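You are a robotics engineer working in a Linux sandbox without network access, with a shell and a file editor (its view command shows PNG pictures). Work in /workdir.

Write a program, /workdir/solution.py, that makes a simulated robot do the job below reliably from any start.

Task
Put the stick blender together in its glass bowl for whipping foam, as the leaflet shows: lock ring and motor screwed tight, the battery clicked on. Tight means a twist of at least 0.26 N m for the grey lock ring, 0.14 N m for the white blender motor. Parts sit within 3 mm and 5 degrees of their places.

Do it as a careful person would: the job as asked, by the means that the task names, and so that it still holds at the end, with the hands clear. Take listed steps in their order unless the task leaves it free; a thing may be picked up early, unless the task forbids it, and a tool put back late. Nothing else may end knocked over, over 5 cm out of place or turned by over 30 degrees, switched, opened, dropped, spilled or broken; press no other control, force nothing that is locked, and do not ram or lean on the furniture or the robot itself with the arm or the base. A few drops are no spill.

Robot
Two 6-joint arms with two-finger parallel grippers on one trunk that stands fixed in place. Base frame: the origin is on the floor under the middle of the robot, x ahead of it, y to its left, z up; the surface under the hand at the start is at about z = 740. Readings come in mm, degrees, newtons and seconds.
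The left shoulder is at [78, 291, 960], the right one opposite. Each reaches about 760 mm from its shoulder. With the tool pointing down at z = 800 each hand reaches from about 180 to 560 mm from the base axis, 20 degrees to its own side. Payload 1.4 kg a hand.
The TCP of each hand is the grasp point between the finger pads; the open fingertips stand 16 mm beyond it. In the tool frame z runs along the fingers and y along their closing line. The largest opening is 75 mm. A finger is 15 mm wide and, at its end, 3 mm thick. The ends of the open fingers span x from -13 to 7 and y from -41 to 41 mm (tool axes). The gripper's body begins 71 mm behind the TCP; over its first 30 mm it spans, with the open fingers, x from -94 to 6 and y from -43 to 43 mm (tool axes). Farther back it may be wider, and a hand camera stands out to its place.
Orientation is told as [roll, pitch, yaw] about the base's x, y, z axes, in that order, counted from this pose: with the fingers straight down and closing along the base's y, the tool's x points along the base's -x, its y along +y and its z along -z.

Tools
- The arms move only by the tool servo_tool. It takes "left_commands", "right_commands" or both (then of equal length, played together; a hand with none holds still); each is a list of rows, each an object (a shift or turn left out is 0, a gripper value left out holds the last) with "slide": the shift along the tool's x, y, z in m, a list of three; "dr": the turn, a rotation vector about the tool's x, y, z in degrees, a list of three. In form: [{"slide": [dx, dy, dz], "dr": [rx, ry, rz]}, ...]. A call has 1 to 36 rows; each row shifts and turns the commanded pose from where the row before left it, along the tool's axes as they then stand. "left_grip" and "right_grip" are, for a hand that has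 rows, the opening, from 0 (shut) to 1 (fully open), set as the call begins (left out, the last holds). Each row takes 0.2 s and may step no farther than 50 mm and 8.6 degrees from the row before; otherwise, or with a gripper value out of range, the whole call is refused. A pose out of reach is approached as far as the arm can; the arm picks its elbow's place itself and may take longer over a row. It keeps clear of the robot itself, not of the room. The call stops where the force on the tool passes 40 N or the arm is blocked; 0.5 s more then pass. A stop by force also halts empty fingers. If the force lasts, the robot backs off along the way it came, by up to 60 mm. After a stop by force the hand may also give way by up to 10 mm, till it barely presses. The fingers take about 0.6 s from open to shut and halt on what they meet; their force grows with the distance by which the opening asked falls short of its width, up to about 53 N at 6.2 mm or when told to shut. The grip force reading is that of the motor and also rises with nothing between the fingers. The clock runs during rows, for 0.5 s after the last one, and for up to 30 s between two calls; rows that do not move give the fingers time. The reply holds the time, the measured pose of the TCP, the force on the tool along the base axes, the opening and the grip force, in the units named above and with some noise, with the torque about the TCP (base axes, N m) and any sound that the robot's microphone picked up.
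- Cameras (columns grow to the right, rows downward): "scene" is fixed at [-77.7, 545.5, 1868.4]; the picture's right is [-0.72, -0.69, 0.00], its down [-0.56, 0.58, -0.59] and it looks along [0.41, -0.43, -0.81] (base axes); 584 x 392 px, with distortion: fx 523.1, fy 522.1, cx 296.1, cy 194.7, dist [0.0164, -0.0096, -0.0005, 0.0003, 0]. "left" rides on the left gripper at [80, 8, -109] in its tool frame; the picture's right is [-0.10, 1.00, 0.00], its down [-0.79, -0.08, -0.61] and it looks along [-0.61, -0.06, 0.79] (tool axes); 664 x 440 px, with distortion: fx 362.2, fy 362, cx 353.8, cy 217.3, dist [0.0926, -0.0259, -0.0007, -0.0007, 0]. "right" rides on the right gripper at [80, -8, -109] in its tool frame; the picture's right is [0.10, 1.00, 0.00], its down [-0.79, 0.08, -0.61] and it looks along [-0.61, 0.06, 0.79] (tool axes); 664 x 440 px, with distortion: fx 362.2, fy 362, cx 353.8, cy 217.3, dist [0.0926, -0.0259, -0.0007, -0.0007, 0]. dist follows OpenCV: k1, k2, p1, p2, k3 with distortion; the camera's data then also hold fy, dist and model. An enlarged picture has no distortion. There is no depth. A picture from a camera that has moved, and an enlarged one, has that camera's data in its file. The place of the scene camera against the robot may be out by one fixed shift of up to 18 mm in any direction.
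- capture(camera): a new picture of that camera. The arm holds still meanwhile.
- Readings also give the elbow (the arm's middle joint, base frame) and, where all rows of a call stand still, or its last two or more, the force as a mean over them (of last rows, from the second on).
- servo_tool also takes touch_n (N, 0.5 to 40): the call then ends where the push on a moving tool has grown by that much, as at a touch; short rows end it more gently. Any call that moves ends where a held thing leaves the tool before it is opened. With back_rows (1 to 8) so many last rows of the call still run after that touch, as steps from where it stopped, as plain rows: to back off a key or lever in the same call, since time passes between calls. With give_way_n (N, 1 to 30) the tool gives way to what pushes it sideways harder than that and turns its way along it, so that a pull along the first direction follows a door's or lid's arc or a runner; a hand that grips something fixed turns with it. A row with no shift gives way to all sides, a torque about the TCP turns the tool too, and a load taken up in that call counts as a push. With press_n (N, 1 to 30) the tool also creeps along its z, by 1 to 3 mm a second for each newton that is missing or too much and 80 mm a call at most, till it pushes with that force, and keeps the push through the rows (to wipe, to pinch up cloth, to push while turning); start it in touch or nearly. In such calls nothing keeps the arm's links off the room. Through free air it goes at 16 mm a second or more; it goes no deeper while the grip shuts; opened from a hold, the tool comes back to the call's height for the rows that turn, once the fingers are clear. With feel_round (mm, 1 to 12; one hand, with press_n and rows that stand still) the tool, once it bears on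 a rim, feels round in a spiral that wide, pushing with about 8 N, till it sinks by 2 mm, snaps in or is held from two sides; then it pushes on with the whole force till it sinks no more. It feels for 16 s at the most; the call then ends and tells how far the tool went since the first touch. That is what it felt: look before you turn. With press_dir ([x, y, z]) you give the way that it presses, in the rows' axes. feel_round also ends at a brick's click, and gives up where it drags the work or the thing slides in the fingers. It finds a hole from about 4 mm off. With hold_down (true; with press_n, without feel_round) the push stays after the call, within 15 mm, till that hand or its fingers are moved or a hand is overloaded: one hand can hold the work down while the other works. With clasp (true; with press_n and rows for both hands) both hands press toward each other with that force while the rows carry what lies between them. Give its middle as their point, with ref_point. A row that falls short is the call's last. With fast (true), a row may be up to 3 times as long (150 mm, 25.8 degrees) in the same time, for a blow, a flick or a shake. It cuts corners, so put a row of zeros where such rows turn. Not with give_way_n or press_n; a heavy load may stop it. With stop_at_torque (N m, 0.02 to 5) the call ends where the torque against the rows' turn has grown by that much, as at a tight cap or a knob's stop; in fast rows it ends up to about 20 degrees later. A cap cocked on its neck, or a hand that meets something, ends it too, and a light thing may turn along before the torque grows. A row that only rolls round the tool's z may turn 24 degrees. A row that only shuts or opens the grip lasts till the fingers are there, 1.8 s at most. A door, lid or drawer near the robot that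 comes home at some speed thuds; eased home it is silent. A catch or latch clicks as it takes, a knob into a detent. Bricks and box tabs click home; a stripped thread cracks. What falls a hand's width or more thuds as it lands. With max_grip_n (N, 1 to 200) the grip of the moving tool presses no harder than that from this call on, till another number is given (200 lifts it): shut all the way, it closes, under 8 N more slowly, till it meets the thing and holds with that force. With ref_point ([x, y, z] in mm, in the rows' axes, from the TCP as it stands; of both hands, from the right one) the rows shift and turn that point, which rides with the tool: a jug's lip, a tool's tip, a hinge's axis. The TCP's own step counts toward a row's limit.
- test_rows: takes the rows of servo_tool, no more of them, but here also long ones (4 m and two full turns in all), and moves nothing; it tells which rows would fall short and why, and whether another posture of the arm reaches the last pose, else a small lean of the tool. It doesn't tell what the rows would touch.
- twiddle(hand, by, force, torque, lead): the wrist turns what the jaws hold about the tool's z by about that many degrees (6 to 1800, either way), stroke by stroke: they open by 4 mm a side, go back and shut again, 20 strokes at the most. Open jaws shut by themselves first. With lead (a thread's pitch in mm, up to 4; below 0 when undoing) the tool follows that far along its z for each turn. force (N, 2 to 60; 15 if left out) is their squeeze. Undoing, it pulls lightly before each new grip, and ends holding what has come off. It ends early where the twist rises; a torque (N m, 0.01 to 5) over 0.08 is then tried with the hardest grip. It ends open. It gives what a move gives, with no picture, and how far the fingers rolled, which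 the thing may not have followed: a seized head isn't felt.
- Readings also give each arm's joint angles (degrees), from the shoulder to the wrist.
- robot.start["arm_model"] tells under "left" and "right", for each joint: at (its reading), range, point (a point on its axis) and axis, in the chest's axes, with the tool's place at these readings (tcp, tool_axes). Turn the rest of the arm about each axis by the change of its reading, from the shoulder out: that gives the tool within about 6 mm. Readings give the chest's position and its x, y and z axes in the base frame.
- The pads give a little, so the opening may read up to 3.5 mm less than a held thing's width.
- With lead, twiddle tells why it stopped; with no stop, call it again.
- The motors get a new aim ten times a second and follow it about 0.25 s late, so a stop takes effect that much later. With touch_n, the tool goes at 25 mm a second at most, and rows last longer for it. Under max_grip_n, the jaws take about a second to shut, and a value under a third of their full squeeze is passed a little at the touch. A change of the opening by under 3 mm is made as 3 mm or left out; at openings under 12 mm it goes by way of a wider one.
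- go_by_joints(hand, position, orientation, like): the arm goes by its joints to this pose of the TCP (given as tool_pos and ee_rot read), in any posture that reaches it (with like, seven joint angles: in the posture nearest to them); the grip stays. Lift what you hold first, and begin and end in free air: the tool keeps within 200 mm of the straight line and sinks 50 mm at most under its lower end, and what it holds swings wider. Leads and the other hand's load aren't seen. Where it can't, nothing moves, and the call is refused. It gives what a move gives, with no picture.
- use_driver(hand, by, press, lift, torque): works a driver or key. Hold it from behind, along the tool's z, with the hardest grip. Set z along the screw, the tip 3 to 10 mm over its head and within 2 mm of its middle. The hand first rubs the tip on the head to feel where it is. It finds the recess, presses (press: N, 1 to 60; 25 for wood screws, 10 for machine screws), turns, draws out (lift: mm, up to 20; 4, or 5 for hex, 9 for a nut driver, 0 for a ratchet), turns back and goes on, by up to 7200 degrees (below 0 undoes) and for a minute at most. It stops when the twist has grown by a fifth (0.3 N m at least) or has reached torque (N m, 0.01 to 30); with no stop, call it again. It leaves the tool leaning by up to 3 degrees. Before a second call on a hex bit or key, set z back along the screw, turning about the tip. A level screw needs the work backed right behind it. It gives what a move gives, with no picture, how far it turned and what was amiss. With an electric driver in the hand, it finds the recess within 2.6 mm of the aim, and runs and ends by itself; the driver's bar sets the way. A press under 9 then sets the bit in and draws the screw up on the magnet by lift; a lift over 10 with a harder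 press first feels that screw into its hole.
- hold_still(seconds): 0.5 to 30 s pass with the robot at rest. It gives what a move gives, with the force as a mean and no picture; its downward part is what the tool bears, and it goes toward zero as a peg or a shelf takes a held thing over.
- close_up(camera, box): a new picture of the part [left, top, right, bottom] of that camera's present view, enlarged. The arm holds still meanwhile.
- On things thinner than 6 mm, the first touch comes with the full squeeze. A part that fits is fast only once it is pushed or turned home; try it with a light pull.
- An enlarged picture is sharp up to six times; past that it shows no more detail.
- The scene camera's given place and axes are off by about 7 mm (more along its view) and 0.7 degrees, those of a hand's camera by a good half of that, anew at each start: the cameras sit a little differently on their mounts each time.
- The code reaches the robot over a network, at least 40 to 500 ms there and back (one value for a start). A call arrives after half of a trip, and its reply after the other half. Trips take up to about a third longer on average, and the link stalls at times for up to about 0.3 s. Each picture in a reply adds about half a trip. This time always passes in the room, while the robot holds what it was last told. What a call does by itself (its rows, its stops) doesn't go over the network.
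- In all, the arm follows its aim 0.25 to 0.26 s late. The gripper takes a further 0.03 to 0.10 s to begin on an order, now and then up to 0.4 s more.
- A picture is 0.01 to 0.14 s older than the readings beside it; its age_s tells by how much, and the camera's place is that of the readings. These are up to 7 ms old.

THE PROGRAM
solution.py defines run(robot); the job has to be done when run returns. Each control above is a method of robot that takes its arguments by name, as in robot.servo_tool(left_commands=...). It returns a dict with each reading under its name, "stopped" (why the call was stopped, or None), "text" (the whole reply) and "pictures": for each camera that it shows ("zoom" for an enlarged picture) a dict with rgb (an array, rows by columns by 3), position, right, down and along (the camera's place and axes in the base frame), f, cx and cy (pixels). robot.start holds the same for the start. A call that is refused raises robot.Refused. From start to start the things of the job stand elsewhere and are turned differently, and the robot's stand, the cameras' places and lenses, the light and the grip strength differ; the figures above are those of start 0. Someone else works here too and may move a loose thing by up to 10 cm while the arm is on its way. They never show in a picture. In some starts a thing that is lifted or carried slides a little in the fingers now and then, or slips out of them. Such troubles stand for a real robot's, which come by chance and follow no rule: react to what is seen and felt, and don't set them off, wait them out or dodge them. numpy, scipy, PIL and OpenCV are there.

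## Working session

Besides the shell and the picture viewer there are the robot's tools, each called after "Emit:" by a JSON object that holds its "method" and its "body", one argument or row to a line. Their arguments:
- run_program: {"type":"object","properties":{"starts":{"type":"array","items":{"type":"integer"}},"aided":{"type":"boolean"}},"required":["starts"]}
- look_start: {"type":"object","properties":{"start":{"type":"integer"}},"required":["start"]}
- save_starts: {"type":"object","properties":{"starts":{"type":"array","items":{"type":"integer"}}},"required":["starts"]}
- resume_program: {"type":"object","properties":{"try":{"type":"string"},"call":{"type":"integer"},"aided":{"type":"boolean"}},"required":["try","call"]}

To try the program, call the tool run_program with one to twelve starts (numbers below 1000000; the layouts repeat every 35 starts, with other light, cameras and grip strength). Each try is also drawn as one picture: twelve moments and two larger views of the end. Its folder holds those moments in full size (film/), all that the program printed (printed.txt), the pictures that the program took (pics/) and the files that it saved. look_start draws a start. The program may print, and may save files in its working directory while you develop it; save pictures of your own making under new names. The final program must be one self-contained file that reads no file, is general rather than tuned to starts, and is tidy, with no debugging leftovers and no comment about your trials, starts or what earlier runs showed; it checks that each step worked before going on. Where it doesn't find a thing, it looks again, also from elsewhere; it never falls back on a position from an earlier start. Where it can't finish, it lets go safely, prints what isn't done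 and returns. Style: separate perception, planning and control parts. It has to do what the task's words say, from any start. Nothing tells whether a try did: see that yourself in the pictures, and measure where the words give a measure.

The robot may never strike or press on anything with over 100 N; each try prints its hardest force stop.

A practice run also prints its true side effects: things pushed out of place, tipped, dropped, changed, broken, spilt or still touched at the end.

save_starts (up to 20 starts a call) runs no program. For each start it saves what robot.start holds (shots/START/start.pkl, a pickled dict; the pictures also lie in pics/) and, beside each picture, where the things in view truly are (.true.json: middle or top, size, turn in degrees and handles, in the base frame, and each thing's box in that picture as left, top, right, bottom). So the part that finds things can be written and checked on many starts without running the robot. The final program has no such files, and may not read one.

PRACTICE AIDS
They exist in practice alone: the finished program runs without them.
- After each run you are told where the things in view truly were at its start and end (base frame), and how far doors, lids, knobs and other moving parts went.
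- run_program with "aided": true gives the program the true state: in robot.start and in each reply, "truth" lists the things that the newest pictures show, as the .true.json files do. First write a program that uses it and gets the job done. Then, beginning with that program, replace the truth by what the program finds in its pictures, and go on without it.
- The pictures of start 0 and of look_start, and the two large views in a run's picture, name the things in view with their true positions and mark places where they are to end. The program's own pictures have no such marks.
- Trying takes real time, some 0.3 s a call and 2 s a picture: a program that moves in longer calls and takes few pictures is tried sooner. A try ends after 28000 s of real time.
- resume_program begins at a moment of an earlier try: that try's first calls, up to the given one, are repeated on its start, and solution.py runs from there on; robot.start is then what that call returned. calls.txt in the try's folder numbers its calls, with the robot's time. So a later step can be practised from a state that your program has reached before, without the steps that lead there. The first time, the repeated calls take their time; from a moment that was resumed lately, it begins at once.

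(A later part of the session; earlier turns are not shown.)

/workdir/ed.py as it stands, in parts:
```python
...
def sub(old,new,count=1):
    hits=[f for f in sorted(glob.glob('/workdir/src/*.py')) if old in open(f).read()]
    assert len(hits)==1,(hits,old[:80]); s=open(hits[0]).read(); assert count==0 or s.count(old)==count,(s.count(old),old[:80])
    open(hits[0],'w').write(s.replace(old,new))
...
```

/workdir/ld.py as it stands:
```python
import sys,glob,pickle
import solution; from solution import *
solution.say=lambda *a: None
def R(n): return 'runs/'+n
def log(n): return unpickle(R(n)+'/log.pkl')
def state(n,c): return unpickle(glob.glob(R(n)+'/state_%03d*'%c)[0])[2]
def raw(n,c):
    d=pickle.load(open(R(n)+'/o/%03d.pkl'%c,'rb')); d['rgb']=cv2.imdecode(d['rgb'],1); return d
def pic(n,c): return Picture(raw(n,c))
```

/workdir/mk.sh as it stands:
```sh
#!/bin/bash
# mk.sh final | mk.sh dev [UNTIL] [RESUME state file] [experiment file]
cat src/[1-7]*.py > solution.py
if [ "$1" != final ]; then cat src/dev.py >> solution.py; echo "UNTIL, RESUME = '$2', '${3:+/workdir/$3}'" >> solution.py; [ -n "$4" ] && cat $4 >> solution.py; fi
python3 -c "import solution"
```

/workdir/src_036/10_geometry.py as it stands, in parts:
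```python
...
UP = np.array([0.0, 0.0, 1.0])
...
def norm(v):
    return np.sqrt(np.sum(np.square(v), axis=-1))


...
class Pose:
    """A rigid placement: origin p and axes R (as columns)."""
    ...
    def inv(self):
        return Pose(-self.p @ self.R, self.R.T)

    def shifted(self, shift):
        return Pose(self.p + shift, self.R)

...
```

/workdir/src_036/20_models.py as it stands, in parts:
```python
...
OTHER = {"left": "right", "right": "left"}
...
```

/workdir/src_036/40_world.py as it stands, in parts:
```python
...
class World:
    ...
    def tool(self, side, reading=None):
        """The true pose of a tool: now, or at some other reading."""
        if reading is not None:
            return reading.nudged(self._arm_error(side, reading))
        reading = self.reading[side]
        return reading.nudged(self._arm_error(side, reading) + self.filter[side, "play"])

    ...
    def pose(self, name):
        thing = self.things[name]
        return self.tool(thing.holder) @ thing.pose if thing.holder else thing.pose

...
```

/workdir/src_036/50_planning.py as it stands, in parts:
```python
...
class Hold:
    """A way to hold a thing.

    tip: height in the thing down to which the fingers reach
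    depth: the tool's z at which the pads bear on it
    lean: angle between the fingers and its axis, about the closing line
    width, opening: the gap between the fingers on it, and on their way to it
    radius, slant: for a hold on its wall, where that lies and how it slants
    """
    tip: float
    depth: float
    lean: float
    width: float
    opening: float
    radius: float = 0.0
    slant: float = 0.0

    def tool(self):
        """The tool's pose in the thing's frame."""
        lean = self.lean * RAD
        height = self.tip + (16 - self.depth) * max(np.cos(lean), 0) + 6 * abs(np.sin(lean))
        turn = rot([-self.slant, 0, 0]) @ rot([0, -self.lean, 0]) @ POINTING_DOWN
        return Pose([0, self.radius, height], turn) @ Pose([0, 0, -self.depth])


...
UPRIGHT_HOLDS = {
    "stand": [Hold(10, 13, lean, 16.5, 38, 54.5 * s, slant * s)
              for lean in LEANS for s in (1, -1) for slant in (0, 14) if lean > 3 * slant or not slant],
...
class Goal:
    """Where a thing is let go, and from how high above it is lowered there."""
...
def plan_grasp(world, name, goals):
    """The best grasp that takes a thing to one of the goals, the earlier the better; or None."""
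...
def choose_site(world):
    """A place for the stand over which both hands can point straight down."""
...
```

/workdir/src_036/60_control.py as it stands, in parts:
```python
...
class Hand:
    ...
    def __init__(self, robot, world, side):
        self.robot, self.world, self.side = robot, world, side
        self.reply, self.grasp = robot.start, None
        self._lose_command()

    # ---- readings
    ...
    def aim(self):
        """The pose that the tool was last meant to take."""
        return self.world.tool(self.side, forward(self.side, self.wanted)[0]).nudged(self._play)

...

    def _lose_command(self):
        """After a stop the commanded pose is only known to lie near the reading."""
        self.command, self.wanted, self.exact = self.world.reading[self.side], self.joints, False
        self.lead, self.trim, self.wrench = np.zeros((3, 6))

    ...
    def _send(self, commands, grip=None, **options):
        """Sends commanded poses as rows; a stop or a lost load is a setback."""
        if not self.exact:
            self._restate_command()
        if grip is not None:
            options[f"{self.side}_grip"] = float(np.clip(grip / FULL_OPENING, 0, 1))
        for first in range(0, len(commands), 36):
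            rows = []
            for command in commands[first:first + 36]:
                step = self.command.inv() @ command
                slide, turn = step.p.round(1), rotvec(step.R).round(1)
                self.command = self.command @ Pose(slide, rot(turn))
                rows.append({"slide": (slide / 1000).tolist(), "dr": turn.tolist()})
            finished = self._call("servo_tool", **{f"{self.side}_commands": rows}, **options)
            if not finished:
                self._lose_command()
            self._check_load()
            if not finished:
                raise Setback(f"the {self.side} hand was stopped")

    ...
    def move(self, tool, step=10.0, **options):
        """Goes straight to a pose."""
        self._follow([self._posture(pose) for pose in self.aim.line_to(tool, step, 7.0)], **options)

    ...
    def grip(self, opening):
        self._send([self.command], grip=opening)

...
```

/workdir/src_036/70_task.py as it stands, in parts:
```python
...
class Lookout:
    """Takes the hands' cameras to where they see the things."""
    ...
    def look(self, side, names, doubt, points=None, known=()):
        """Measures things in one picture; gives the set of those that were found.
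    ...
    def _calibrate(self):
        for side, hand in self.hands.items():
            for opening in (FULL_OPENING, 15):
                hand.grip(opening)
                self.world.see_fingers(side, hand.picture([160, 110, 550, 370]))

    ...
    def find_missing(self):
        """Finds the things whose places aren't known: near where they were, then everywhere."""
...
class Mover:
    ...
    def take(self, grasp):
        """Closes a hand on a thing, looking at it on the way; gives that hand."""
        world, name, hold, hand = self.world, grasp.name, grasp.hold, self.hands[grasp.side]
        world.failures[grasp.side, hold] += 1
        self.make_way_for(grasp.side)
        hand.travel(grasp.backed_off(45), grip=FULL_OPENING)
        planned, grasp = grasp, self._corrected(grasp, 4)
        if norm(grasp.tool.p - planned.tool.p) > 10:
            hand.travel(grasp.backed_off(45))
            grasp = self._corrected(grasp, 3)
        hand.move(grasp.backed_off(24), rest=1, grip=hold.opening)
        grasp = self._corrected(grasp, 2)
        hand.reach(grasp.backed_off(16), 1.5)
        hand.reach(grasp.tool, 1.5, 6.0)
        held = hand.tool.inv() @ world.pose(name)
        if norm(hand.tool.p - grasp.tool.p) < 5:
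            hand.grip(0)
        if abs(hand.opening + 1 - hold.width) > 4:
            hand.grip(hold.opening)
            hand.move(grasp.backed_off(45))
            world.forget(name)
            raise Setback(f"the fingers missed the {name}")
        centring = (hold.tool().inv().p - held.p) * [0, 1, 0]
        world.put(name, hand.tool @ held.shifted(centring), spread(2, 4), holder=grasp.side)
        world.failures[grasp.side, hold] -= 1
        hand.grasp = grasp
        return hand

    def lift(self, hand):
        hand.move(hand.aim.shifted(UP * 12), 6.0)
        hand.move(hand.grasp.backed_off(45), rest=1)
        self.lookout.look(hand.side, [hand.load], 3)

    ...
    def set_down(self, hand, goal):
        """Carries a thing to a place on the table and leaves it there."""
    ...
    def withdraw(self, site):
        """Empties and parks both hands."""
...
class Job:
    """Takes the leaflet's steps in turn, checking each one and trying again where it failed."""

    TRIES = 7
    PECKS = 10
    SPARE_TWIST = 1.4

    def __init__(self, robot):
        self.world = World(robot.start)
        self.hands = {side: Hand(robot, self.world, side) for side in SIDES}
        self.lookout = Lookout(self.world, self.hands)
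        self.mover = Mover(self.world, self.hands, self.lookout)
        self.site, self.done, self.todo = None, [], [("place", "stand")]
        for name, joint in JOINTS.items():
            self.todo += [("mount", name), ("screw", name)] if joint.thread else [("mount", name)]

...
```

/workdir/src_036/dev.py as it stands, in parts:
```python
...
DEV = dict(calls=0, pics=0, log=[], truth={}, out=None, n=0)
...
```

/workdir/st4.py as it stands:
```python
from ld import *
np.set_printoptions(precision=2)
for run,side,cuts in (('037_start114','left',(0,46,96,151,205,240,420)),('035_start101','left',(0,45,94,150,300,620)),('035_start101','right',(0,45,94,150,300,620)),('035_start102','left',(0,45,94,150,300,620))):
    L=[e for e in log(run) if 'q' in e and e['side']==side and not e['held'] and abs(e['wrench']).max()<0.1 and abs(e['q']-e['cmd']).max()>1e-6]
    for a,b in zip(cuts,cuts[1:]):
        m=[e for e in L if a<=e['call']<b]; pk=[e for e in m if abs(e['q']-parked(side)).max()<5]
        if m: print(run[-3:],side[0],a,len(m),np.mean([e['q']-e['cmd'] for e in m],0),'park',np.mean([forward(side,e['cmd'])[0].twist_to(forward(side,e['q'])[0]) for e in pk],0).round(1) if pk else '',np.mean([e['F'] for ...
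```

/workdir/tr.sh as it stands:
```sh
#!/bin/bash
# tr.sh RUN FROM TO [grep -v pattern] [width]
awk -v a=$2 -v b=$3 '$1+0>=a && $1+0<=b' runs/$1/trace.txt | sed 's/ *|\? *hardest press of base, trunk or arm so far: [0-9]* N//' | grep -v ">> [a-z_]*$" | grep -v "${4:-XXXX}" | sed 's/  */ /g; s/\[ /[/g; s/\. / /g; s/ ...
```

```bash
cd /workdir && ./mk.sh dev && python3 st4.py; ls runs/035_start101/state* runs/037_start114/state*; ./tr.sh 035_start101 44 56 '' 170; ./tr.sh 035_start101 94 104 '' 170; cp final_a.py solution.py
```

```text
114 l 0 15 [-0.02 -0.05  0.1   0.11 -0.05 -0.04] park [-1.3 -0.8  0.1 -0.2  0.5  0.4] [-0.  0.  0.]
114 l 46 18 [-0.03 -0.04 -0.02  0.14 -0.06 -0.13] park [ 0.8 -0.8 -0.4 -0.  -0.1  0.1] [-1.  0. -0.]
114 l 96 23 [-0.05 -0.15  0.07  0.   -0.13 -0.02] park [ 0.7 -0.5 -0.2 -0.1 -0.   0.2] [-2.  1.  1.]
114 l 151 19 [-0.01 -0.18  0.24 -0.04 -0.09 -0.17] park [ 0.7 -0.1 -0.4 -0.1 -0.1  0.1] [-0.  0.  0.]
114 l 205 9 [ 0.02 -0.03  0.16 -0.02  0.11  0.2 ] park  [0. 0. 0.]
114 l 240 23 [-0.   -0.11  0.06  0.18  0.03  0.01] park [ 1.2 -1.  -0.5 -0.2 -0.2  0.1] [-0.  0.  1.]
101 l 0 11 [-0.07 -0.05  0.1   0.05  0.09 -0.33] park [-1.3 -1.7  0.1 -0.1  0.5  0.6] [-0.  0. -0.]
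101 l 45 9 [-0.06  0.24 -0.51  0.43 -0.41 -0.33] park [ 0.4 -3.6 -0.6 -0.7 -0.1  0.1] [ 1. -0. -0.]
101 l 94 10 [-0.14  0.46 -0.79  0.43 -0.55 -1.08] park [-0.7 -6.9 -0.9 -1.3  0.3  0.6] [-0.  0. -0.]
101 l 150 14 [-0.09  0.4  -1.16  0.39 -0.24 -1.35] park [ 2.  -4.4 -1.2 -1.  -0.4  0.7] [-0.  0.  0.]
101 l 300 22 [-0.23  0.48 -0.99  0.56 -0.14 -1.07] park [ 1.2 -5.2 -1.1 -0.9 -0.5  0.8] [-1. -0.  0.]
101 r 0 15 [ 0.01 -0.06  0.09  0.13 -0.11 -0.06] park [-2.   0.3 -0.3  0.   0.6  0.2] [-1. -0.  0.]
101 r 45 19 [ 0.01 -0.09  0.08  0.23 -0.06  0.16] park [ 0.5  1.3 -0.6  0.5  0.  -0.1] [-2. -1.  0.]
101 r 94 18 [-0.01 -0.05  0.06  0.08 -0.06 -0.1 ] park [ 0.5  0.4 -0.4  0.1 -0.1 -0.1] [-0. -0. -0.]
101 r 150 27 [ 0.03  0.03 -0.01  0.28  0.11  0.02] park [ 2.8  1.4  0.3  0.2 -0.3  0.2] [ 0.  0. -0.]
101 r 300 92 [ 0.04 -0.05  0.06  0.08 -0.02  0.04] park [ 0.7  1.7 -0.6  0.4 -0.1 -0.1] [-0. -0. -0.]
102 l 0 11 [-0.06 -0.    0.02  0.09  0.05 -0.04] park [-1.7 -0.9  0.  -0.2  0.6 -0.1] [-0. -0. -0.]
102 l 45 7 [-0.12  0.01 -0.13  0.16  0.29 -0.02] park [ 4.1  0.1  0.2 -0.1 -0.5 -0.7] [-0. -0.  0.]
102 l 94 4 [ 0.02 -0.05 -0.04  0.18 -0.06 -0.42] park [ 1.7  0.3 -0.   0.2 -0.5  0.2] [ 0. -0. -0.]
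102 l 150 8 [-0.04  0.03 -0.2   0.28 -0.11 -0.14] park [ 2.   1.4  0.   0.7 -0.2 -0.6] [-0.  0.  1.]
102 l 300 12 [-0.1  -0.07 -0.    0.11  0.15 -0.02] park [ 1.1  0.8 -0.3  0.5 -0.2  0. ] [-0. -0. -0.]
runs/035_start101/state_000_recover.pkl
runs/035_start101/state_038_place_stand.pkl
runs/035_start101/state_047_recover.pkl
runs/035_start101/state_083_place_stand.pkl
runs/035_start101/state_096_recover.pkl
runs/035_start101/state_136_place_stand.pkl
runs/035_start101/state_155_mount_bowl.pkl
runs/035_start101/state_207_mount_foot.pkl
runs/035_start101/state_249_mount_lid.pkl
runs/035_start101/state_292_mount_bush.pkl
runs/035_start101/state_335_mount_ring.pkl
runs/035_start101/state_378_screw_ring.pkl
runs/035_start101/state_466_mount_coupling.pkl
runs/035_start101/state_494_mount_motor.pkl
runs/035_start101/state_530_screw_motor.pkl
runs/035_start101/state_583_mount_battery.pkl
runs/035_start101/state_626_end.pkl
runs/037_start114/state_000_recover.pkl
runs/037_start114/state_038_place_stand.pkl
runs/037_start114/state_048_recover.pkl
runs/037_start114/state_088_place_stand.pkl
runs/037_start114/state_098_recover.pkl
runs/037_start114/state_138_place_stand.pkl
runs/037_start114/state_153_recover.pkl
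runs/037_start114/state_193_place_stand.pkl
runs/037_start114/state_214_mount_bowl.pkl
runs/037_start114/state_240_mount_foot.pkl
runs/037_start114/state_256_recover.pkl
runs/037_start114/state_291_mount_foot.pkl
runs/037_start114/state_345_mount_lid.pkl
runs/037_start114/state_378_mount_bush.pkl
runs/037_start114/state_415_mount_ring.pkl
44 r reach.move 3 [655 -118 774] miss [-0.7 1 0.4 0.1 0.1 0.3] F [-5 -1 1] Mz -0.03 w 37.8
45 r take.grip 1 [657 -119 774] miss [0.9 0.4 0.5 0.2 0 -0.5] F [-3 -1 2] Mz -0.23 w 15.3
46 r lift.move 3 [661 -115 791] miss [5 3.5 6 1.2 -1.1 -0.5] F [1 0 -6] Mz -0.09 w 14.7
47 >> servo_tool stopped in row 5 (right hand): the held thing left the tool; the commanded pose is now the measured one
47 SETBACK the stand slipped out of the hand
47 r lift.move 5 [659 -118 832] miss [0 0 0 0 0 0] F [2 1 -1] Mz 0.01 w 0.0
47 STEP recover
49 r withdraw.relax 1 [659 -118 832] miss [0.2 -0.1 -0.6 0 0 0] F [-3 -1 -1] Mz -0.03 w 0.0
50 r rise.move 6 [659 -118 876] miss [0 -0.2 -2 0 -0.1 -0] F [-2 -1 -1] Mz 0.03 w 0.0
51 r park.travel 34 [236 -418 1010] miss [-0.5 0.2 0.3 0.2 0.1 0.1] F [2 -1 2] Mz 0.03 w 0.0
52 l _overview.travel 36 [445 -110 959] miss [0.7 -1.5 3.2 -0.2 -0.1 0.1] F [0 -1 0] Mz -0.05 w 0.0
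54 l _overview.travel 20 [538 72 962] miss [0.6 -1.5 1 -0.4 0.3 0.4] F [2 -1 -1] Mz 0.03 w 0.0
56 l park.travel 33 [238 421 1012] miss [-1.5 -1.9 0.2 -0.2 0.2 -0] F [2 1 1] Mz -0.01 w 0.0
94 see r stand ok 0.31,0.38,0.57* /0.87 moved [2.3 -1.3 -9.8] 9.8 err [5.5 -0.3 2.1] tilt 8.8/9
96 >> servo_tool stopped in row 5 (right hand): the held thing left the tool; the commanded pose is now the measured one
96 SETBACK the stand slipped out of the hand
96 r carry_over.travel 47 [319 -31 883] miss [0 0 0 0 0 0] F [1 0 2] Mz -0.02 w 0.0
96 STEP recover
98 r withdraw.relax 1 [319 -31 884] miss [0.9 -0.2 0.2 0.1 -0.2 -0.1] F [0 0 -1] Mz 0.01 w 0.0
99 r rise.move 6 [319 -31 929] miss [0.9 0.1 0.5 0.4 -0.6 -0.1] F [1 0 -2] Mz 0.00 w 0.0
100 r park.travel 27 [237 -420 1010] miss [-0.4 0 0.3 -0.1 -0.2 -0.1] F [0 0 -0] Mz -0.01 w 0.0
101 l _overview.travel 30 [203 43 953] miss [4.4 -5.5 3.3 -0.6 0.1 0.6] F [1 1 1] Mz -0.01 w 0.0
103 l _overview.travel 16 [276 189 956] miss [2.2 -5.2 2.6 -0.7 0.1 0.9] F [1 -1 0] Mz -0.01 w 0.0
```

```bash
cd /workdir; ./mk.sh dev && sed -i "s/for run,side,cuts in (.*/for run,side,cuts in (('037_start114','right',(0,46,96,151,255,420)),):/" st4.py && python3 st4.py; cp final_a.py solution.py; grep -n "def note_reply" -A22 src/40_world.py; grep -n "class World" -A30 src/40_world.py
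```

```text
114 r 0 11 [ 0.06  0.05  0.01  0.08 -0.01  0.03] park [-1.3  0.8 -0.1  0.1  0.5  0.1] [ 0. -0.  0.]
114 r 46 10 [-0.12  0.17 -0.61  0.57  0.45  0.32] park [ 0.3  1.9  0.1  0.5  0.1 -0.9] [-0. -0. -0.]
114 r 96 10 [-0.13  0.51 -1.21  0.75  0.76  0.85] park [ 0.9  3.8  0.   0.8 -0.1 -1.4] [-0. -0. -0.]
114 r 151 19 [-0.33  0.97 -3.56  2.05  0.66  0.69] park [-0.3  6.   0.2  1.4  0.  -1.5] [-0. -0.  0.]
114 r 255 27 [ 0.01 -0.06  0.    0.15  0.09  0.26] park [ 1.1  1.7 -0.7  0.4 -0.2 -0.3] [0. 0. 0.]
91:    def note_reply(self, reply):
92-        for side in SIDES:
93-            self.note_reading(side, read_pose(reply, side))
94-            self.opening[side] = reply[f"{side}_gripper_width"]
95-        sounds = [line for line in reply["text"].splitlines() if line.startswith("heard")]
96-        self.snapped |= any("snap" in line for line in sounds)
97-
98-    def _arm_error(self, side, reading):
99-        return error_basis(side, inverse(side, reading)) @ self.filter[side, "arm"]
100-
101-    def tool(self, side, reading=None):
102-        """The true pose of a tool: now, or at some other reading."""
103-        if reading is not None:
104-            return reading.nudged(self._arm_error(side, reading))
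105-        reading = self.reading[side]
106-        return reading.nudged(self._arm_error(side, reading) + self.filter[side, "play"])
107-
108-    def reading_for(self, side, tool):
109-        """The reading at which a tool truly has that pose."""
110-        reading = tool
111-        for _ in range(2):
112-            reading = tool.nudged(-self._arm_error(side, reading))
113-        return reading
58:class World:
59-    """What is known of the arms' errors, the cameras' mounts and the things' poses."""
60-
61-    PLAY = spread(1.1, 0.25)
62-    # How far a thing may have moved unnoticed: hardly, nudged, slid, or shoved over the table.
63-    SLACKS = (spread(0.5, 0.5), spread(2, 3), spread(5, 7), spread([15, 15, 3], 5))
64-    # The same for a part that is already in its place, and so can hardly lean.
65-    STEADY_SLACKS = (spread(0.5, 0.4), spread([2, 2, 0.7], 0.8), spread([5, 5, 1], 1.2))
66-
67-    def __init__(self, start):
68-        self.filter, self.things, self.last_seen = Filter(), {}, {}
69-        self.clutter, self.failures, self.snapped = np.zeros((0, 3)), Counter(), False
70-        self.reading, self.opening, self.mount, self.lens = {}, {}, {}, {}
71-        for side in SIDES:
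72-            self.reading[side] = read_pose(start, side)
73-            self.opening[side] = start[f"{side}_gripper_width"]
74-            self.lens[side] = Picture(start["pictures"][side])
75-            self.mount[side] = self.reading[side].inv() @ self.lens[side].read_pose
76-            self.filter.reset((side, "arm"), np.diag(ERROR_DEVIATION**2), ERROR_MEAN)
77-            self.filter.reset((side, "play"), self.PLAY)
78-            self.filter.reset((side, "mount"), spread(4.0, 0.3))
79-        self.put("board", Pose([560, -30, TABLE_TOP + BOARD_THICKNESS]),
80-                 spread([45, 70, 1.5], [0.02, 0.02, 3]))
81-
82-    # ---- the hands
83-
84-    def note_reading(self, side, reading):
85-        """Takes a new reading; the farther the arm went, the less its last play still holds."""
86-        moved = self.reading[side].twist_to(reading)
87-        keep = np.exp(-max(0.0, norm(moved[:3]) / 80 + norm(moved[3:]) / 25 - 0.008))
88-        self.filter.fade((side, "play"), keep, (1 - keep**2) * self.PLAY)
```

```bash
cd /workdir && sed -n 140,408p src/20_models.py
```

```text
               0.0074 * (palm - points[4])]
    sag = motion[:, 3:5] * np.sum(np.cross(moments, -UP) * axes[3:5], axis=1)
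    tilt = lever(tool.p - HOME_PLACE[side])[:, 3:5]
    return np.hstack([offsets, sag, np.eye(6), tilt])


ERROR_MEAN = np.array([0, 0, 0, 0, 0, 0, 0.35, 0.35, 0, 0, 0, 0, 0, 0, 0, -0.7])
ERROR_DEVIATION = np.array([0.7, 0.9, 0.9, 2.8, 1.2, 1.5, 0.25, 0.25, 2.5, 2.5, 2.5,
                            0.3, 0.5, 0.3, 0.4, 0.6])


def facing_out(side, point, tilt, roll=0.0):
    """A tool pose at a point, tilted from straight down away from the arm's shoulder."""
    outward = rot(UP * heading(point - SHOULDER[side])) @ rot([0, -tilt, 0])
    return Pose(point, outward @ POINTING_DOWN @ rot(UP * roll))


# ======================================================================================
# Models: the things
# ======================================================================================

TABLE_TOP = 740.0
CLUTTER_TOP = 850.0
BOARD_TO_WALL = 680.0
BOARD_HALF = np.array([145.0, 300.0])
BOARD_THICKNESS = 8.0


class Wire:
    """A shape that shows straight edges."""

    blur = 0.1
    colour = None
    radius = 25.0
    middle = np.zeros(3)

    def __init__(self, segments):
        self.segments = segments

    def visible_segments(self, eye):
        return self.segments

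    def outline(self, eye, step):
        """Points on the edges that an eye sees, and the edges' directions there."""
        points, tangents = [], []
        for start, end in self.visible_segments(eye):
            count = max(3, int(norm(end - start) / step))
            points.append(np.linspace(start, end, count + 2)[1:-1])
            tangents.append(np.tile(unit(end - start), (count, 1)))
        return np.vstack(points), np.vstack(tangents)


class Board(Wire):
    """The parts board, with its origin in the middle of its top."""

    blur = 0.5
    radius = 200.0

    def __init__(self):
        corners = np.array([[-1, -1, 0], [1, -1, 0], [1, 1, 0], [-1, 1, 0]]) * [*BOARD_HALF, 0]
        super().__init__(np.stack([corners, np.roll(corners, -1, axis=0)], axis=1))

    def visible_segments(self, eye):
        for start, end in self.segments:
            side_seen = (eye - start) @ np.cross(end - start, UP) > 0
            drop = UP * (BOARD_THICKNESS - 1 if side_seen else 0.7)
            yield start - drop, end - drop


class Lathe:
    """A solid of revolution about z, with its origin in the middle of its underside.

    profile: corners (radius, height), counter-clockwise round the material
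    colour: the colour class that it shows, None for glass
    weight: in N
    lying: tilt of its axis when it lies on its side
    clear: whether its own far edges show through it
    blur: how far its true edges may lie from the profile's
    shown: the least share of its outline that a close picture shows as edges
    """

    def __init__(self, profile, colour, weight, lying=None, clear=False, blur=0.12, shown=0.44):
        self.profile = np.array(profile, float)
        self.colour, self.weight, self.lying = colour, weight, lying
        self.clear, self.blur, self.shown = clear, blur, shown
        self.radius, self.height = self.profile.max(axis=0)
        self.middle = UP * self.height / 2
        self.is_wide = bool(self.radius > 50)
        self.tumbles = bool(self.height < 2 * self.radius) and not self.is_wide
        self.sides = np.diff(self.profile, axis=0)
        self.normals = unit(self.sides[:, ::-1] * [1, -1])
        self.skin, self.flesh = self.layer(160, 0.2), self.layer(160, -2.0)

    def layer(self, count, offset):
        """Points spread evenly that far outside the surface."""
        radii = self.profile[:-1, 0] + self.sides[:, 0] / 2
        area = np.concatenate([[0], np.cumsum(radii * norm(self.sides))])
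        place = np.interp((np.arange(count) + 0.5) / count * area[-1], area, np.arange(len(area)))
        side = place.astype(int)
        r, z = (self.profile[side] + self.sides[side] * (place - side)[:, None]
                + offset * self.normals[side]).T
        turn = np.arange(count) * 137.5 * RAD
        return np.column_stack([r * np.cos(turn), r * np.sin(turn), z])

    def distance(self, points):
        """Distance of points from the surface, negative inside."""
        flat = np.column_stack([norm(points[:, :2]), points[:, 2]])[:, None] - self.profile[:-1]
        share = np.sum(flat * self.sides, axis=2) / np.sum(self.sides**2, axis=1)
        gap = norm(flat - np.clip(share, 0, 1)[..., None] * self.sides).min(axis=1)
        level = flat[..., 1] / (self.sides[:, 1] + 1e-9)
        crossings = (level >= 0) & (level < 1) & (level * self.sides[:, 0] > flat[..., 0])
        return np.where(crossings.sum(axis=1) % 2, -gap, gap)

    def top(self, radii):
        """The height of its upper surface at some distances from the axis."""
        share = (radii[:, None] - self.profile[:-1, 0]) / (self.sides[:, 0] + 1e-9)
        heights = self.profile[:-1, 1] + share * self.sides[:, 1]
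        return np.where((share >= 0) & (share <= 1), heights, -np.inf).max(axis=1)

    def resting(self, tilt, yaw):
        """Its pose when it rests over the origin with its axis tilted toward that heading."""
        rotation = rot(UP * yaw) @ rot([0, tilt, 0])
        corners = self.profile - [0, self.height / 2]
        height = (corners @ [np.sin(tilt * RAD), -np.cos(tilt * RAD)]).max()
        return Pose(UP * height - rotation @ self.middle, rotation)

    def end_for_end(self, pose):
        return pose @ Pose(UP * self.height, rot([0, 180, 0]))

    def hides(self, points, eye):
        """Which points it hides from an eye: each sight line is cut with each cone of it."""
        sight = eye - points
        rise = np.where(abs(self.sides[:, 1]) < 0.01, 0.01, self.sides[:, 1])
        above = points[:, 2:] - self.profile[:-1, 1]
        radius = self.profile[:-1, 0] + self.sides[:, 0] / rise * above
        growth = self.sides[:, 0] / rise * sight[:, 2:]
        a = np.sum(sight[:, :2] ** 2, axis=1)[:, None] - growth**2
        b = np.sum(sight[:, :2] * points[:, :2], axis=1)[:, None] - radius * growth
        c = np.sum(points[:, :2] ** 2, axis=1)[:, None] - radius**2
        square = b * b - a * c
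        t = (np.multiply.outer([-1, 1], np.sqrt(np.maximum(square, 0))) - b) / (a + 1e-12)
        share = (above + t * sight[:, 2:]) / rise
        return ((square > 0) & (t > 0) & (t < 1) & (share >= 0) & (share <= 1)).any(axis=(0, 2))

    def _rims(self, out, up, step):
        """Rows (turn, radius, height, normal, 0) on the corners that show as edges."""
        for (r, z), before, after in zip(self.profile[1:], self.normals, self.normals[1:]):
            turn = np.linspace(0, 2 * np.pi, max(12, int(2 * np.pi * r / step)), endpoint=False)
            first, second = (n[0] * (out * np.cos(turn) - r) + n[1] * (up - z) > 0
                             for n in (before, after))
            turn = turn[first | second if before @ after < 0.87 else first ^ second]
            yield np.column_stack([turn, np.tile([r, z, *unit(before + after), 0], (len(turn), 1))])

    def _flanks(self, out, up, step):
        """Rows (turn, radius, height, normal, 1) where the sight lines graze the outside."""
        for corner, side, normal in zip(self.profile, self.sides, self.normals):
            if normal[0] < 1e-3:
                continue
            cosine = (corner[0] - normal[1] * (up - corner[1]) / normal[0]) / out
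            count = round(norm(side) / step * out / np.hypot(out, up - corner[1]))
            if abs(cosine) < 1 and count:
                places = corner + np.outer((np.arange(count) + 0.5) / count, side)
                for sign in (1, -1):
                    yield np.column_stack([np.full(count, sign * np.arccos(cosine)), places,
                                           np.tile([*normal, 1], (count, 1))])

    def outline(self, eye, step):
        """Points on the edges that an eye sees, and the edges' directions there."""
        view = norm(eye[:2]) + 1e-6, eye[2], step
        turn, r, z, n_r, n_z, flank = np.vstack([*self._rims(*view), *self._flanks(*view)]).T[..., None]
        turn = turn + heading(eye) * RAD
        outward = np.hstack([np.cos(turn), np.sin(turn), 0 * turn])
        points = r * outward + z * UP
        tangents = np.where(flank > 0, n_r * UP - n_z * outward, outward[:, [1, 0, 2]] * [-1, 1, 0])
        seen = self.clear | ~self.hides(points + 0.15 * (n_r * outward + n_z * UP), eye)
        return points[seen], tangents[seen]


def about_middle(shape, pose, covariance):
    """A covariance that is given about a shape's middle, restated about its origin."""
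    arm = lever(-pose.R @ shape.middle)
    return arm @ covariance @ arm.T


SHAPES = {
    "stand": Lathe([(0, 0), (62.8, 0), (62.8, 15.6), (46, 15.6), (46, 8.3), (0, 8.3)], "dark", 4.5),
    "bowl": Lathe([(0, 0), (42, 0), (42, 6), (58.4, 16.7), (71, 32.5), (79, 53), (83.4, 72.4),
                   (80.5, 72.4), (76, 53), (68, 34), (56, 19), (38, 7), (30, 5), (0, 5)],
                  None, 3.5, blur=0.5),
    "foot": Lathe([(0, 20), (27, 6), (27, 0), (29, 0), (29, 10), (27.5, 17), (23.6, 23.7),
                   (18.5, 29.2), (12.5, 33), (12.3, 38), (17, 62), (17, 118.5), (14, 118.5),
                   (14, 131.5), (8.4, 131.5), (8.4, 120), (0, 120)], "light", 1.0, 96.5, shown=0.38),
    "lid": Lathe([(22, 7), (22, 6.5), (76, 6.5), (76, 0), (78.5, 0), (78.5, 6.5), (86.8, 6.5),
                  (86.8, 9.5), (24.9, 9.5), (24.9, 27.5), (22, 27.5), (22, 7)],
                 "light", 1.0, clear=True, blur=0.2, shown=0.33),
    "bush": Lathe([(17.4, 1), (17.4, 0), (21.3, 0), (21.3, 14), (24.5, 14), (24.5, 18),
                   (17.4, 18), (17.4, 1)], "teal", 0.1, 77),
    "ring": Lathe([(17.7, 17.5), (17.7, 16.5), (25.6, 16.5), (25.6, 0), (29.6, 0), (29.6, 18.3),
                   (28.4, 19.8), (17.7, 19.8), (17.7, 17.5)], "plain", 0.2, 90),
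    "coupling": Lathe([(0, 0), (7, 0), (8, 1), (8, 23), (7, 24), (0, 24)], "dark", 0.1, 90),
    "motor": Lathe([(0, 12), (14.5, 12), (14.5, 0), (21, 0), (24.3, 14), (24, 55), (23.2, 85),
                    (23.5, 100), (15, 100), (15, 107.5), (0, 107.5)], "light", 2.0, 91),
    "battery": Lathe([(0, 8), (15.2, 8), (15.2, 1.2), (16.4, 0), (23.5, 0), (23.5, 40.3),
                      (12, 41.9), (0, 42.1)], "teal", 1.0, 90),
}


@dataclass(frozen=True)
class Gate:
    """A narrow place on a part's way down.

    guide: the part that it passes there
    height: how high over its seat it is then
    play: how far off the middle it may be
    """
    guide: str
    height: float
    play: float


@dataclass(frozen=True)
class Thread:
    """A screw thread.

    proud: how high over its seat the part rests before it is turned
    turn: how far it turns from there
    twist: the torque that counts as tight
    push: the push under which the parts below resist well over that torque without turning along
    """
    proud: float
    turn: float
    twist: float
    push: float


@dataclass(frozen=True)
class Joint:
    """How a part goes on.

    base, height: the part over whose underside its seat lies, and how high
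    witness: the part beside which it is best seen there
    stop: the height over the seat down to which the hand takes it
    snaps: whether it has to be pressed home from there
    """
    base: str
    height: float
    witness: str
    gates: tuple
    stop: float = 0.0
    thread: Thread = None
    snaps: bool = False


JOINTS = {
    "bowl": Joint("stand", 8.0, "stand", (Gate("stand", 7.5, 1.2),)),
    "foot": Joint("bowl", 5.0, "bowl", (Gate("bowl", 67, 20), Gate("bowl", 1, 0.7))),
    "lid": Joint("bowl", 66.0, "foot", (Gate("foot", 64, 3.0), Gate("bowl", 6.5, 1.0))),
    "bush": Joint("lid", 13.8, "lid", (Gate("foot", 56.5, 2.0), Gate("foot", 43.5, 0.6),
                                       Gate("lid", 14, 0.8)), stop=7.0),
    "ring": Joint("foot", 77.0, "foot", (Gate("foot", 54.5, 8.0), Gate("foot", 38, 2.0),
                                         Gate("foot", 25, 0.7), Gate("foot", 16, 0.8)),
                  stop=8.0, thread=Thread(8.0, 740, 0.26, 17)),
    "coupling": Joint("foot", 120.0, "foot", (Gate("foot", 11.5, 0.6),), stop=4.5),
    "motor": Joint("foot", 118.5, "ring", (Gate("foot", 25.5, 4.0), Gate("foot", 13, 0.6)),
                   stop=5.0, thread=Thread(5.0, 370, 0.14, 28)),
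    "battery": Joint("motor", 100.0, "motor", (Gate("motor", 7.5, 0.6),), stop=5.0, snaps=True),
}
```

```bash
cd /workdir && cat st2.py st3.py ed.py; cat xdrop.py xlim.py
```

```text
from ld import *
rows=[]
for r in glob.glob('runs/03[0125]_*'):
    try: L=log(r[5:])
    except Exception as e: continue
    for e in L:
        if 'q' in e and abs(e['wrench'][2])<6: rows.append([e['q'][2],norm(e['F'][:2]),e['cmd'][2]])
rows=np.array(rows)
for a in (10,20,24,27,30,33,36,40,45,50,60):
    b={10:20,20:24,36:40,40:45,45:50,50:60,60:200}.get(a,a+3); m=rows[(rows[:,0]>=a)&(rows[:,0]<b)]
    if len(m): print(a,b,len(m),np.percentile(m[:,1],[50,90,100]).round())
print([(e['call'],e['q'][2].round(),e['cmd'][2].round()) for e in log('035_start100') if 'q' in e and 39<e['call']<52])
import re,glob,collections,sys
C=collections.defaultdict(lambda:[0,0]); rows=[]
for f in sorted(sum([glob.glob(g+'/trace.txt') for g in sys.argv[1:]],[])):
    cur=None; plan={}
    for l in open(f):
        a=l.split()
        if len(a)<3: continue
        if a[1]=='plan' and a[3]!='None': plan[a[2]]=a[5]
        if a[1]=='see' and a[4]=='ok':
            last=a[3]
            if cur and cur[0]==last and len(cur)==5: cur.append(re.search(r'\] (\S+)',l)[1])
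        if 'take.grip' in l: cur=[last,plan.get(last),f[5:8]+f[14:17].strip('/'),re.search(r'\[(.*?)\]',l)[1].split()[2],'']; C[last][0]+=1; rows.append(cur)
        if 'left the tool' in l and cur: C[cur[0]][1]+=1; cur[4]='SLIP'+re.search(r'row (\d+)',l)[1]; cur=None
print(dict(C))
by=collections.defaultdict(list)
for r in rows:
    if r[0]=='stand': by[r[1]].append(r[3][1:-1]+('/'+r[5] if len(r)>5 else '')+(' '+r[4] if r[4] else ''))
for k,v in by.items(): print(k,', '.join(sorted(v)))
import glob
def sub(old,new,count=1):
    hits=[f for f in sorted(glob.glob('/workdir/src/*.py')) if old in open(f).read()]
    assert len(hits)==1,(hits,old[:80]); s=open(hits[0]).read(); assert count==0 or s.count(old)==count,(s.count(old),old[:80])
    open(hits[0],'w').write(s.replace(old,new))
def between(a,b,new):
    hits=[f for f in sorted(glob.glob('/workdir/src/[0-9]*.py')) if a in open(f).read()]
    assert len(hits)==1,(hits,a); s=open(hits[0]).read(); assert s.count(a)==1,a; i=s.index(a); j=s.index(b,i+1) if b else len(s)
    open(hits[0],'w').write(s[:i]+new+s[j:])
DEV['limit'] = 2000; DEV['dropped'] = {'bowl'}
@hook(Mover, 'carry_over')
def _(old, m, hand, goal):
    name = hand.load; plan = m._placement(hand, goal)
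    if name in DEV['dropped'] or plan is None: return old(m, hand, goal)
    DEV['dropped'].add(name); room = Surroundings(m.world, hand.side)
    route = room.route(room.posture(plan[1].shifted(UP * goal.rise)), hand.opening)
    share = np.random.default_rng(int(abs(hand.tool.p.sum()) * 100)).uniform(0.1, 0.95)
    hand._follow(route[:max(1, int(len(route) * share))], rest=1); say('DROP', name, m.world.middle(name))
    hand.grip(75); hand.grip(0)
    m.world.forget(name); raise Setback('dropped')
DEV['limit'] = 700
```

```bash
cd /workdir && python3 - <<'E'
from ed import *
sub('''        self.reply, self.grasp = robot.start, None
        self._lose_command()
''','''        self.reply, self.grasp, self.partner = robot.start, None, None
        self.lose_command()
''')
sub('''    def _lose_command(self):
        """After a stop the commanded pose is only known to lie near the reading."""''','''    def lose_command(self):
        """After a stop of either hand the commanded pose is only known to lie near the reading."""''')
sub('''            if not finished:
                self._lose_command()
''','''            if not finished:
                self.lose_command()
                self.partner.lose_command()
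''')
sub('''        self.lookout = Lookout(self.world, self.hands)
''','''        for side, hand in self.hands.items():
            hand.partner = self.hands[OTHER[side]]
        self.lookout = Lookout(self.world, self.hands)
''')
sub("    TRIES = 7\n","    TRIES = 12\n")
E
python3 st3.py 'runs/03[0-57]_*'
```

```text
{'stand': [75, 13], 'bowl': [55, 0], 'foot': [89, 2], 'lid': [68, 4], 'bush': [56, 1], 'ring': [55, 0], 'coupling': [54, 0], 'motor': [66, 1], 'battery': [54, 2]}
0 64/0.6, 64/1.8 SLIP36, 64/3.2, 65/1.1, 65/1.5, 66/6.1, 69/1.6, 71/0.4, 71/0.6, 71/0.9, 71/1.2, 71/1.5, 71/5.5, 72 SLIP5, 72/0.1, 72/0.1, 72/0.1, 72/0.3, 72/0.5, 72/0.7, 72/0.7 SLIP3, 72/0.8, 72/0.9, 72/1.1, 72/1.4, 72/1.8, 72/2.3, 72/2.5, 72/2.8, 72/5.9, 72/9.6, 73 SLIP4, 73/0.9, 73/1.2, 74/1.6, 75/1.6, 84/1.1
36 70/2.1, 73/0.3, 73/1.1, 73/3.5, 73/3.7, 73/8.3, 73/9.8 SLIP5, 74 SLIP5, 74/0.6, 74/10.9, 74/3.4, 74/5.9, 75/4.5
-12 65/1.7, 72/2.1, 73/0.7, 73/12.0 SLIP17, 74/0.5, 74/10.6 SLIP3, 74/2.6, 85/1.9
48 73/0.3, 74/0.2, 75/6.2 SLIP3
24 73/0.4, 73/1.1, 73/1.3, 73/1.5, 74 SLIP5, 74/11.5, 74/2.2, 74/2.2, 74/8.1 SLIP4, 75 SLIP5, 75 SLIP5, 75/1.7, 76/4.2
54 72/3.6
```

```bash
cd /workdir && python3 - <<'E'
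from ed import *
sub('''    radius, slant: for a hold on its wall, where that lies and how it slants
''','''    radius, slant: for a hold on its wall, where that lies and how it slants
    sink: for a low wall, how much lower the fingers then go, so as to rest on the floor behind it
''')
sub('''    slant: float = 0.0

''','''    slant: float = 0.0
    sink: float = 0.0

''')
sub("Hold(10, 13, lean, 16.5, 38, 54.5 * s, slant * s)","Hold(10, 13, lean, 16.5, 38, 54.5 * s, slant * s, 3.5)")
sub('''        held = hand.tool.inv() @ world.pose(name)
        if norm(hand.tool.p - grasp.tool.p) < 5:
            hand.grip(0)
''','''        is_there = norm(hand.tool.p - grasp.tool.p) < 5
        if is_there and hold.sink:
            hand.move(hand.aim.shifted(-UP * hold.sink), rest=1)
        held = hand.tool.inv() @ world.pose(name)
        if is_there:
            hand.grip(0)
''')
E
cat > xsink.py <<'E'
def experiment(job):
    w, m = job.world, job.mover
    for s, h in job.hands.items(): h.partner = job.hands[OTHER[s]]
    job.site = choose_site(w); home = Pose(w.pose('stand').p)
    for i in range(8):
        sink = (3.5, 0)[i % 2]
        try:
            g = plan_grasp(w, 'stand', [Goal(Pose(job.site))]); g.hold = replace(g.hold, sink=sink)
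            h = m.take(g); F = h.push; z = h.tool.p[2] - g.tool.p[2]
            m.lift(h); t1 = DEV['truth']['stand']['tilt']
            a = h.aim; h.move(a.shifted(UP * 25), 25.); h.move(a, 25., rest=1); job.lookout.look(h.side, ['stand'], 3)
            print('sink', sink, 'lean', g.hold.lean, 'F %.0f z %.1f' % (F, z), 'tilt', t1, DEV['truth']['stand']['tilt'], 'w', h.opening)
            m.set_down(h, Goal(home))
        except Setback as e:
            print('sink', sink, e); m.withdraw(job.site); job.lookout.find_missing()
E
./mk.sh dev place_stand runs/035_start101/state_038_place_stand.pkl xsink.py
```

```text
(no output)
```

Emit:
{"method": "resume_program", "body": {
  "try": "035_start101",
  "call": 38,
  "aided": true
}}

```text
start 101: the program ran to its end; ended at 627 s after 219 calls; force stops 0; side effects: none; picture: runs/038_start101/film.png
truly, at the start (base frame, mm): bowl stand middle [633.0, -65.0, 756.0], turned 166.0 degrees; small glass bowl middle [623.0, 129.0, 784.0], turned -89.0 degrees; white blender foot middle [466.0, 2.0, 814.0], turned 82.0 degrees; clear splash lid middle [631.0, -261.0, 762.0], turned -89.0 degrees; teal shaft bush middle [481.0, 106.0, 757.0], turned -89.0 degrees; black drive coupling middle [524.0, -143.0, 760.0], turned 79.0 degrees; grey lock ring middle [408.0, 172.0, 754.0], turned -79.0 degrees; white blender motor middle [400.0, -128.0, 764.0], turned -143.0 degrees; teal battery pack middle [489.0, -244.0, 769.0], turned -89.0 degrees; green parts board middle [582.0, -67.0, 744.0], turned -89.0 degrees
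truly, at the end (base frame, mm): bowl stand middle [632.0, -66.0, 756.0], turned -103.0 degrees; small glass bowl middle [623.0, 129.0, 784.0], turned -89.0 degrees; white blender foot middle [467.0, 3.0, 814.0], turned 82.0 degrees; clear splash lid middle [631.0, -261.0, 762.0], turned -89.0 degrees; teal shaft bush middle [481.0, 106.0, 757.0], turned -89.0 degrees; black drive coupling middle [525.0, -143.0, 760.0], turned 79.0 degrees; grey lock ring middle [408.0, 172.0, 754.0], turned -79.0 degrees; white blender motor middle [400.0, -128.0, 764.0], turned -143.0 degrees; teal battery pack middle [489.0, -244.0, 769.0], turned -89.0 degrees; green parts board middle [582.0, -67.0, 744.0], turned -89.0 degrees; foam whipper leaflet middle [856.0, -60.0, 873.0], turned -88.0 degrees; teal t-shirt middle [561.0, 493.0, 772.0], its own corners (two of the hem, then the upper outer ends) [[565.0, 414.0, 741.0], [557.0, 486.0, 741.0], [659.0, 543.0, 741.0], [484.0, 438.0, 741.0]], the middle of its top edge [583.0, 577.0, 745.0], 20% lying open
STOPPED
sink 3.5 lean 36 F 6 z 0.9 tilt 9 9 w 14.9
[55 stand slipped out of hand] sink 3.5 the stand slipped out of the hand
sink 0 lean 36 F 0 z -1.4 tilt 10 10 w 14.7
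sink 3.5 lean 36 F 5 z -2.0 tilt 9 9 w 15.1
[129 stand slipped out of hand] sink 0 the stand slipped out of the hand
sink 3.5 lean 36 F 4 z -2.9 tilt 1 1 w 15.5
sink 0 lean 36 F 0 z -0.6 tilt 7 8 w 14.9
sink 3.5 lean 36 F 6 z -2.2 tilt 2 0 w 15.5
[214 stand slipped out of hand] sink 3.5 the stand slipped out of the hand
sink 0 lean 36 F 1 z -0.9 tilt 1 1 w 15.8
```

```bash
cd /workdir && ./tr.sh 038_start101 38 56 '' 150; ./tr.sh 038_start101 122 130 '' 150;  ./tr.sh 038_start101 200 215 '' 150
```

```text
38 STEP place_stand
38 plan stand right 10 36 merit 20.3 [15 72 42 29 9 -12] to [265 -5 738.9] 2.3s
39 r take.travel 33 [647 -124 814] miss [-1.5 0.4 -1 0 0.4 -0] F [-5 -1 1] Mz -0.01 w 74.8
40 see r stand ok 0.65,0.66,0.65 /0.99 moved [-0.5 0 3.3] 0.0 err [3.4 -3 -0.4] tilt 0.6/0
41 r take.move 3 [649 -123 795] miss [-2.7 -0.6 -1.3 -0.1 0.3 0.3] F [-5 -1 1] Mz -0.01 w 37.8
42 see r stand ok 0.68,0.68 /0.97 moved [-0.2 0 -0] 0.0 err [2.5 -3.2 -1.6] tilt 0.0/0
43 r reach.move 1 [653 -122 788] miss [0.1 -0.5 -0.6 -0.2 0 0.3] F [-6 -2 1] Mz 0.01 w 37.8
44 r reach.move 3 [655 -119 773] miss [-1 0.2 -0.1 -0.2 0.2 0.5] F [-6 -2 1] Mz 0.01 w 37.8
45 r take.move 2 [656 -119 771] miss [-0.4 0.3 1.5 -0.1 0 0.4] F [-2 -2 7] Mz 0.08 w 37.8
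46 r take.grip 1 [657 -117 772] miss [1.1 2.2 2.2 1.1 -0.1 -0.9] F [0 -1 6] Mz -0.25 w 15.5
47 r lift.move 3 [660 -116 787] miss [3.8 3 4.9 1.2 -0.8 -0.5] F [3 1 -7] Mz -0.07 w 15.3
48 r lift.move 5 [649 -123 819] miss [2 1.7 2.5 0.4 -0.5 0.4] F [2 0 -8] Mz -0.02 w 15.1
49 see r stand ok 0.37,0.33,0.56* /0.89 moved [-4.4 -3.1 -9.8] 8.9 err [5.4 -3.5 2.9] tilt 8.7/9
50 r experiment.move 2 [651 -122 847] miss [4.2 1.9 5.2 0.5 -1.1 0.3] F [1 1 -8] Mz -0.04 w 14.9
51 r experiment.move 3 [647 -122 820] miss [-0.2 2 3.3 0.3 0 0.5] F [-2 0 -5] Mz -0.03 w 14.9
52 see r stand ok 0.54,0.54,0.53 /0.88 moved [-0.1 -0.1 -0.2] 0.1 err [3.7 -2.3 1.8] tilt 8.7/9
53 r carry_over.travel 4 [653 -123 809] miss [0.4 0.3 3.5 -0.3 -0.4 -0] F [3 1 -5] Mz 0.03 w 15.3
54 see r stand FAIL 0.15,0.17,0.47 /0.88 moved [0 0 0] 0.0 err [5.5 1.1 34.4] tilt 0.5/0
55 >> servo_tool stopped in row 1 (right hand): the held thing left the tool; the commanded pose is now the measured one
55 SETBACK the stand slipped out of the hand
55 r reach.move 5 [662 -116 815] miss [0 0 0 0 0 -0] F [0 0 0] Mz 0.05 w 0.0
122 see r stand ok 0.63,0.63,0.63 /0.97 moved [-0.2 0.2 0] 0.0 err [3.3 -2.3 -1] tilt 0.1/0
123 r take.move 4 [621 -123 797] miss [-0.4 -0.4 0.3 0 0.1 -0.2] F [-2 0 1] Mz 0.03 w 37.8
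124 see r stand ok 0.64,0.64 /0.98 moved [-0.1 -0.2 0] 0.0 err [3.2 -2.5 -1] tilt 0.0/0
125 r reach.move 1 [622 -123 790] miss [-1.2 -0.1 1.1 0.1 -0.1 -0.3] F [0 0 2] Mz 0.02 w 37.8
126 r reach.move 3 [626 -123 772] miss [-0.8 -0.2 -1.2 0 0.1 -0.4] F [-5 -1 1] Mz 0.03 w 37.8
127 r take.grip 1 [626 -124 773] miss [0 -1.5 -0.9 -0.1 -0.1 -0.8] F [-2 0 2] Mz -0.27 w 16.0
128 r lift.move 3 [632 -121 790] miss [5.6 1.8 4.7 0.3 -1.3 -0.5] F [1 -1 -6] Mz -0.03 w 15.1
129 >> servo_tool stopped in row 5 (right hand): the held thing left the tool; the commanded pose is now the measured one
129 SETBACK the stand slipped out of the hand
129 r lift.move 5 [629 -119 832] miss [0 0 0 0 0 0] F [1 0 0] Mz 0.05 w 0.0
200 see r stand ok 0.62,0.62,0.62 /0.98 moved [-0.3 -0.1 0] 0.0 err [3.8 -1.2 -1.1] tilt 0.1/0
201 r take.move 4 [623 -125 795] miss [-1.2 -0.7 -1.6 0 0.4 -0.2] F [-5 -1 0] Mz 0.04 w 37.8
202 see r stand ok 0.65,0.65 /0.97 moved [0 -0.3 0] 0.0 err [3.8 -1.5 -1.2] tilt 0.0/0
203 r reach.move 1 [624 -124 789] miss [-1.5 0.1 -0.4 0 0.3 -0.3] F [-4 0 0] Mz -0.02 w 37.8
204 r settle.peck 4 [626 -125 789] miss [-0.4 -0.5 -0.4 0 0.1 -0.2] F [-3 -2 1] Mz -0.02 w 37.8
205 r reach.move 3 [629 -125 774] miss [-0.9 -0.6 0.3 -0.1 0.4 -0.4] F [-6 -1 0] Mz -0.01 w 37.8
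206 r take.move 2 [630 -124 771] miss [0.5 -0.1 1.2 -0.1 0.1 -0.4] F [-1 1 4] Mz -0.01 w 37.8
207 r take.grip 1 [631 -126 771] miss [1.7 -1.6 1.3 -0.2 -0.2 -0.2] F [-2 -1 6] Mz 0.12 w 15.5
208 r lift.move 3 [634 -124 786] miss [4.3 0.3 4.3 0.2 -0.9 0] F [4 1 -8] Mz 0.02 w 15.5
209 r lift.move 5 [624 -123 821] miss [4.9 1.1 3.7 0.1 -1.1 0.3] F [5 2 -7] Mz 0.05 w 15.5
210 see r stand ok 0.58,0.58,0.58 /0.86 moved [0.4 0.5 -3.2] 2.2 err [4.9 -0.2 2.6] tilt 2.0/2
211 r experiment.move 2 [625 -123 847] miss [6.2 1.6 4.5 0.2 -1.4 0.2] F [0 1 -7] Mz 0.04 w 15.5
212 r experiment.move 2 [622 -124 822] miss [2.9 0.6 4.8 0.1 -0.9 -0.1] F [-3 -2 -7] Mz 0.09 w 15.5
213 see r stand FAIL 0.14,0.17,0.16 /0.87 moved [0 0 0] 0.0 err [3.2 6.3 46.7] tilt 1.9/0
214 >> servo_tool stopped in row 1 (right hand): the held thing left the tool; the commanded pose is now the measured one
214 SETBACK the stand slipped out of the hand
214 r carry_over.travel 7 [636 -118 831] miss [0 0 0 0 0 -0] F [-2 0 -2] Mz 0.00 w 0.0
```

```bash
cd /workdir && python3 - <<'E'
from ed import *
sub('''    sink: for a low wall, how much lower the fingers then go, so as to rest on the floor behind it
''','')
sub('''    sink: float = 0.0
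''','')
sub("Hold(10, 13, lean, 16.5, 38, 54.5 * s, slant * s, 3.5)","Hold(10, 13, lean, 16.5, 38, 54.5 * s, slant * s)")
sub('''        is_there = norm(hand.tool.p - grasp.tool.p) < 5
        if is_there and hold.sink:
            hand.move(hand.aim.shifted(-UP * hold.sink), rest=1)
        held = hand.tool.inv() @ world.pose(name)
        if is_there:
            hand.grip(0)
''','''        held = hand.tool.inv() @ world.pose(name)
        if norm(hand.tool.p - grasp.tool.p) < 5:
            hand.grip(0)
''')
E
diff -r src src_036; ./mk.sh dev
```

```text
diff -r src/60_control.py src_036/60_control.py
17,18c17,18
<         self.reply, self.grasp, self.partner = robot.start, None, None
<         self.lose_command()
---
>         self.reply, self.grasp = robot.start, None
>         self._lose_command()
74,75c74,75
<     def lose_command(self):
<         """After a stop of either hand the commanded pose is only known to lie near the reading."""
---
>     def _lose_command(self):
>         """After a stop the commanded pose is only known to lie near the reading."""
100,101c100
<                 self.lose_command()
<                 self.partner.lose_command()
---
>                 self._lose_command()
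diff -r src/70_task.py src_036/70_task.py
277c277
<     TRIES = 12
---
>     TRIES = 7
284,285d283
<         for side, hand in self.hands.items():
<             hand.partner = self.hands[OTHER[side]]
```

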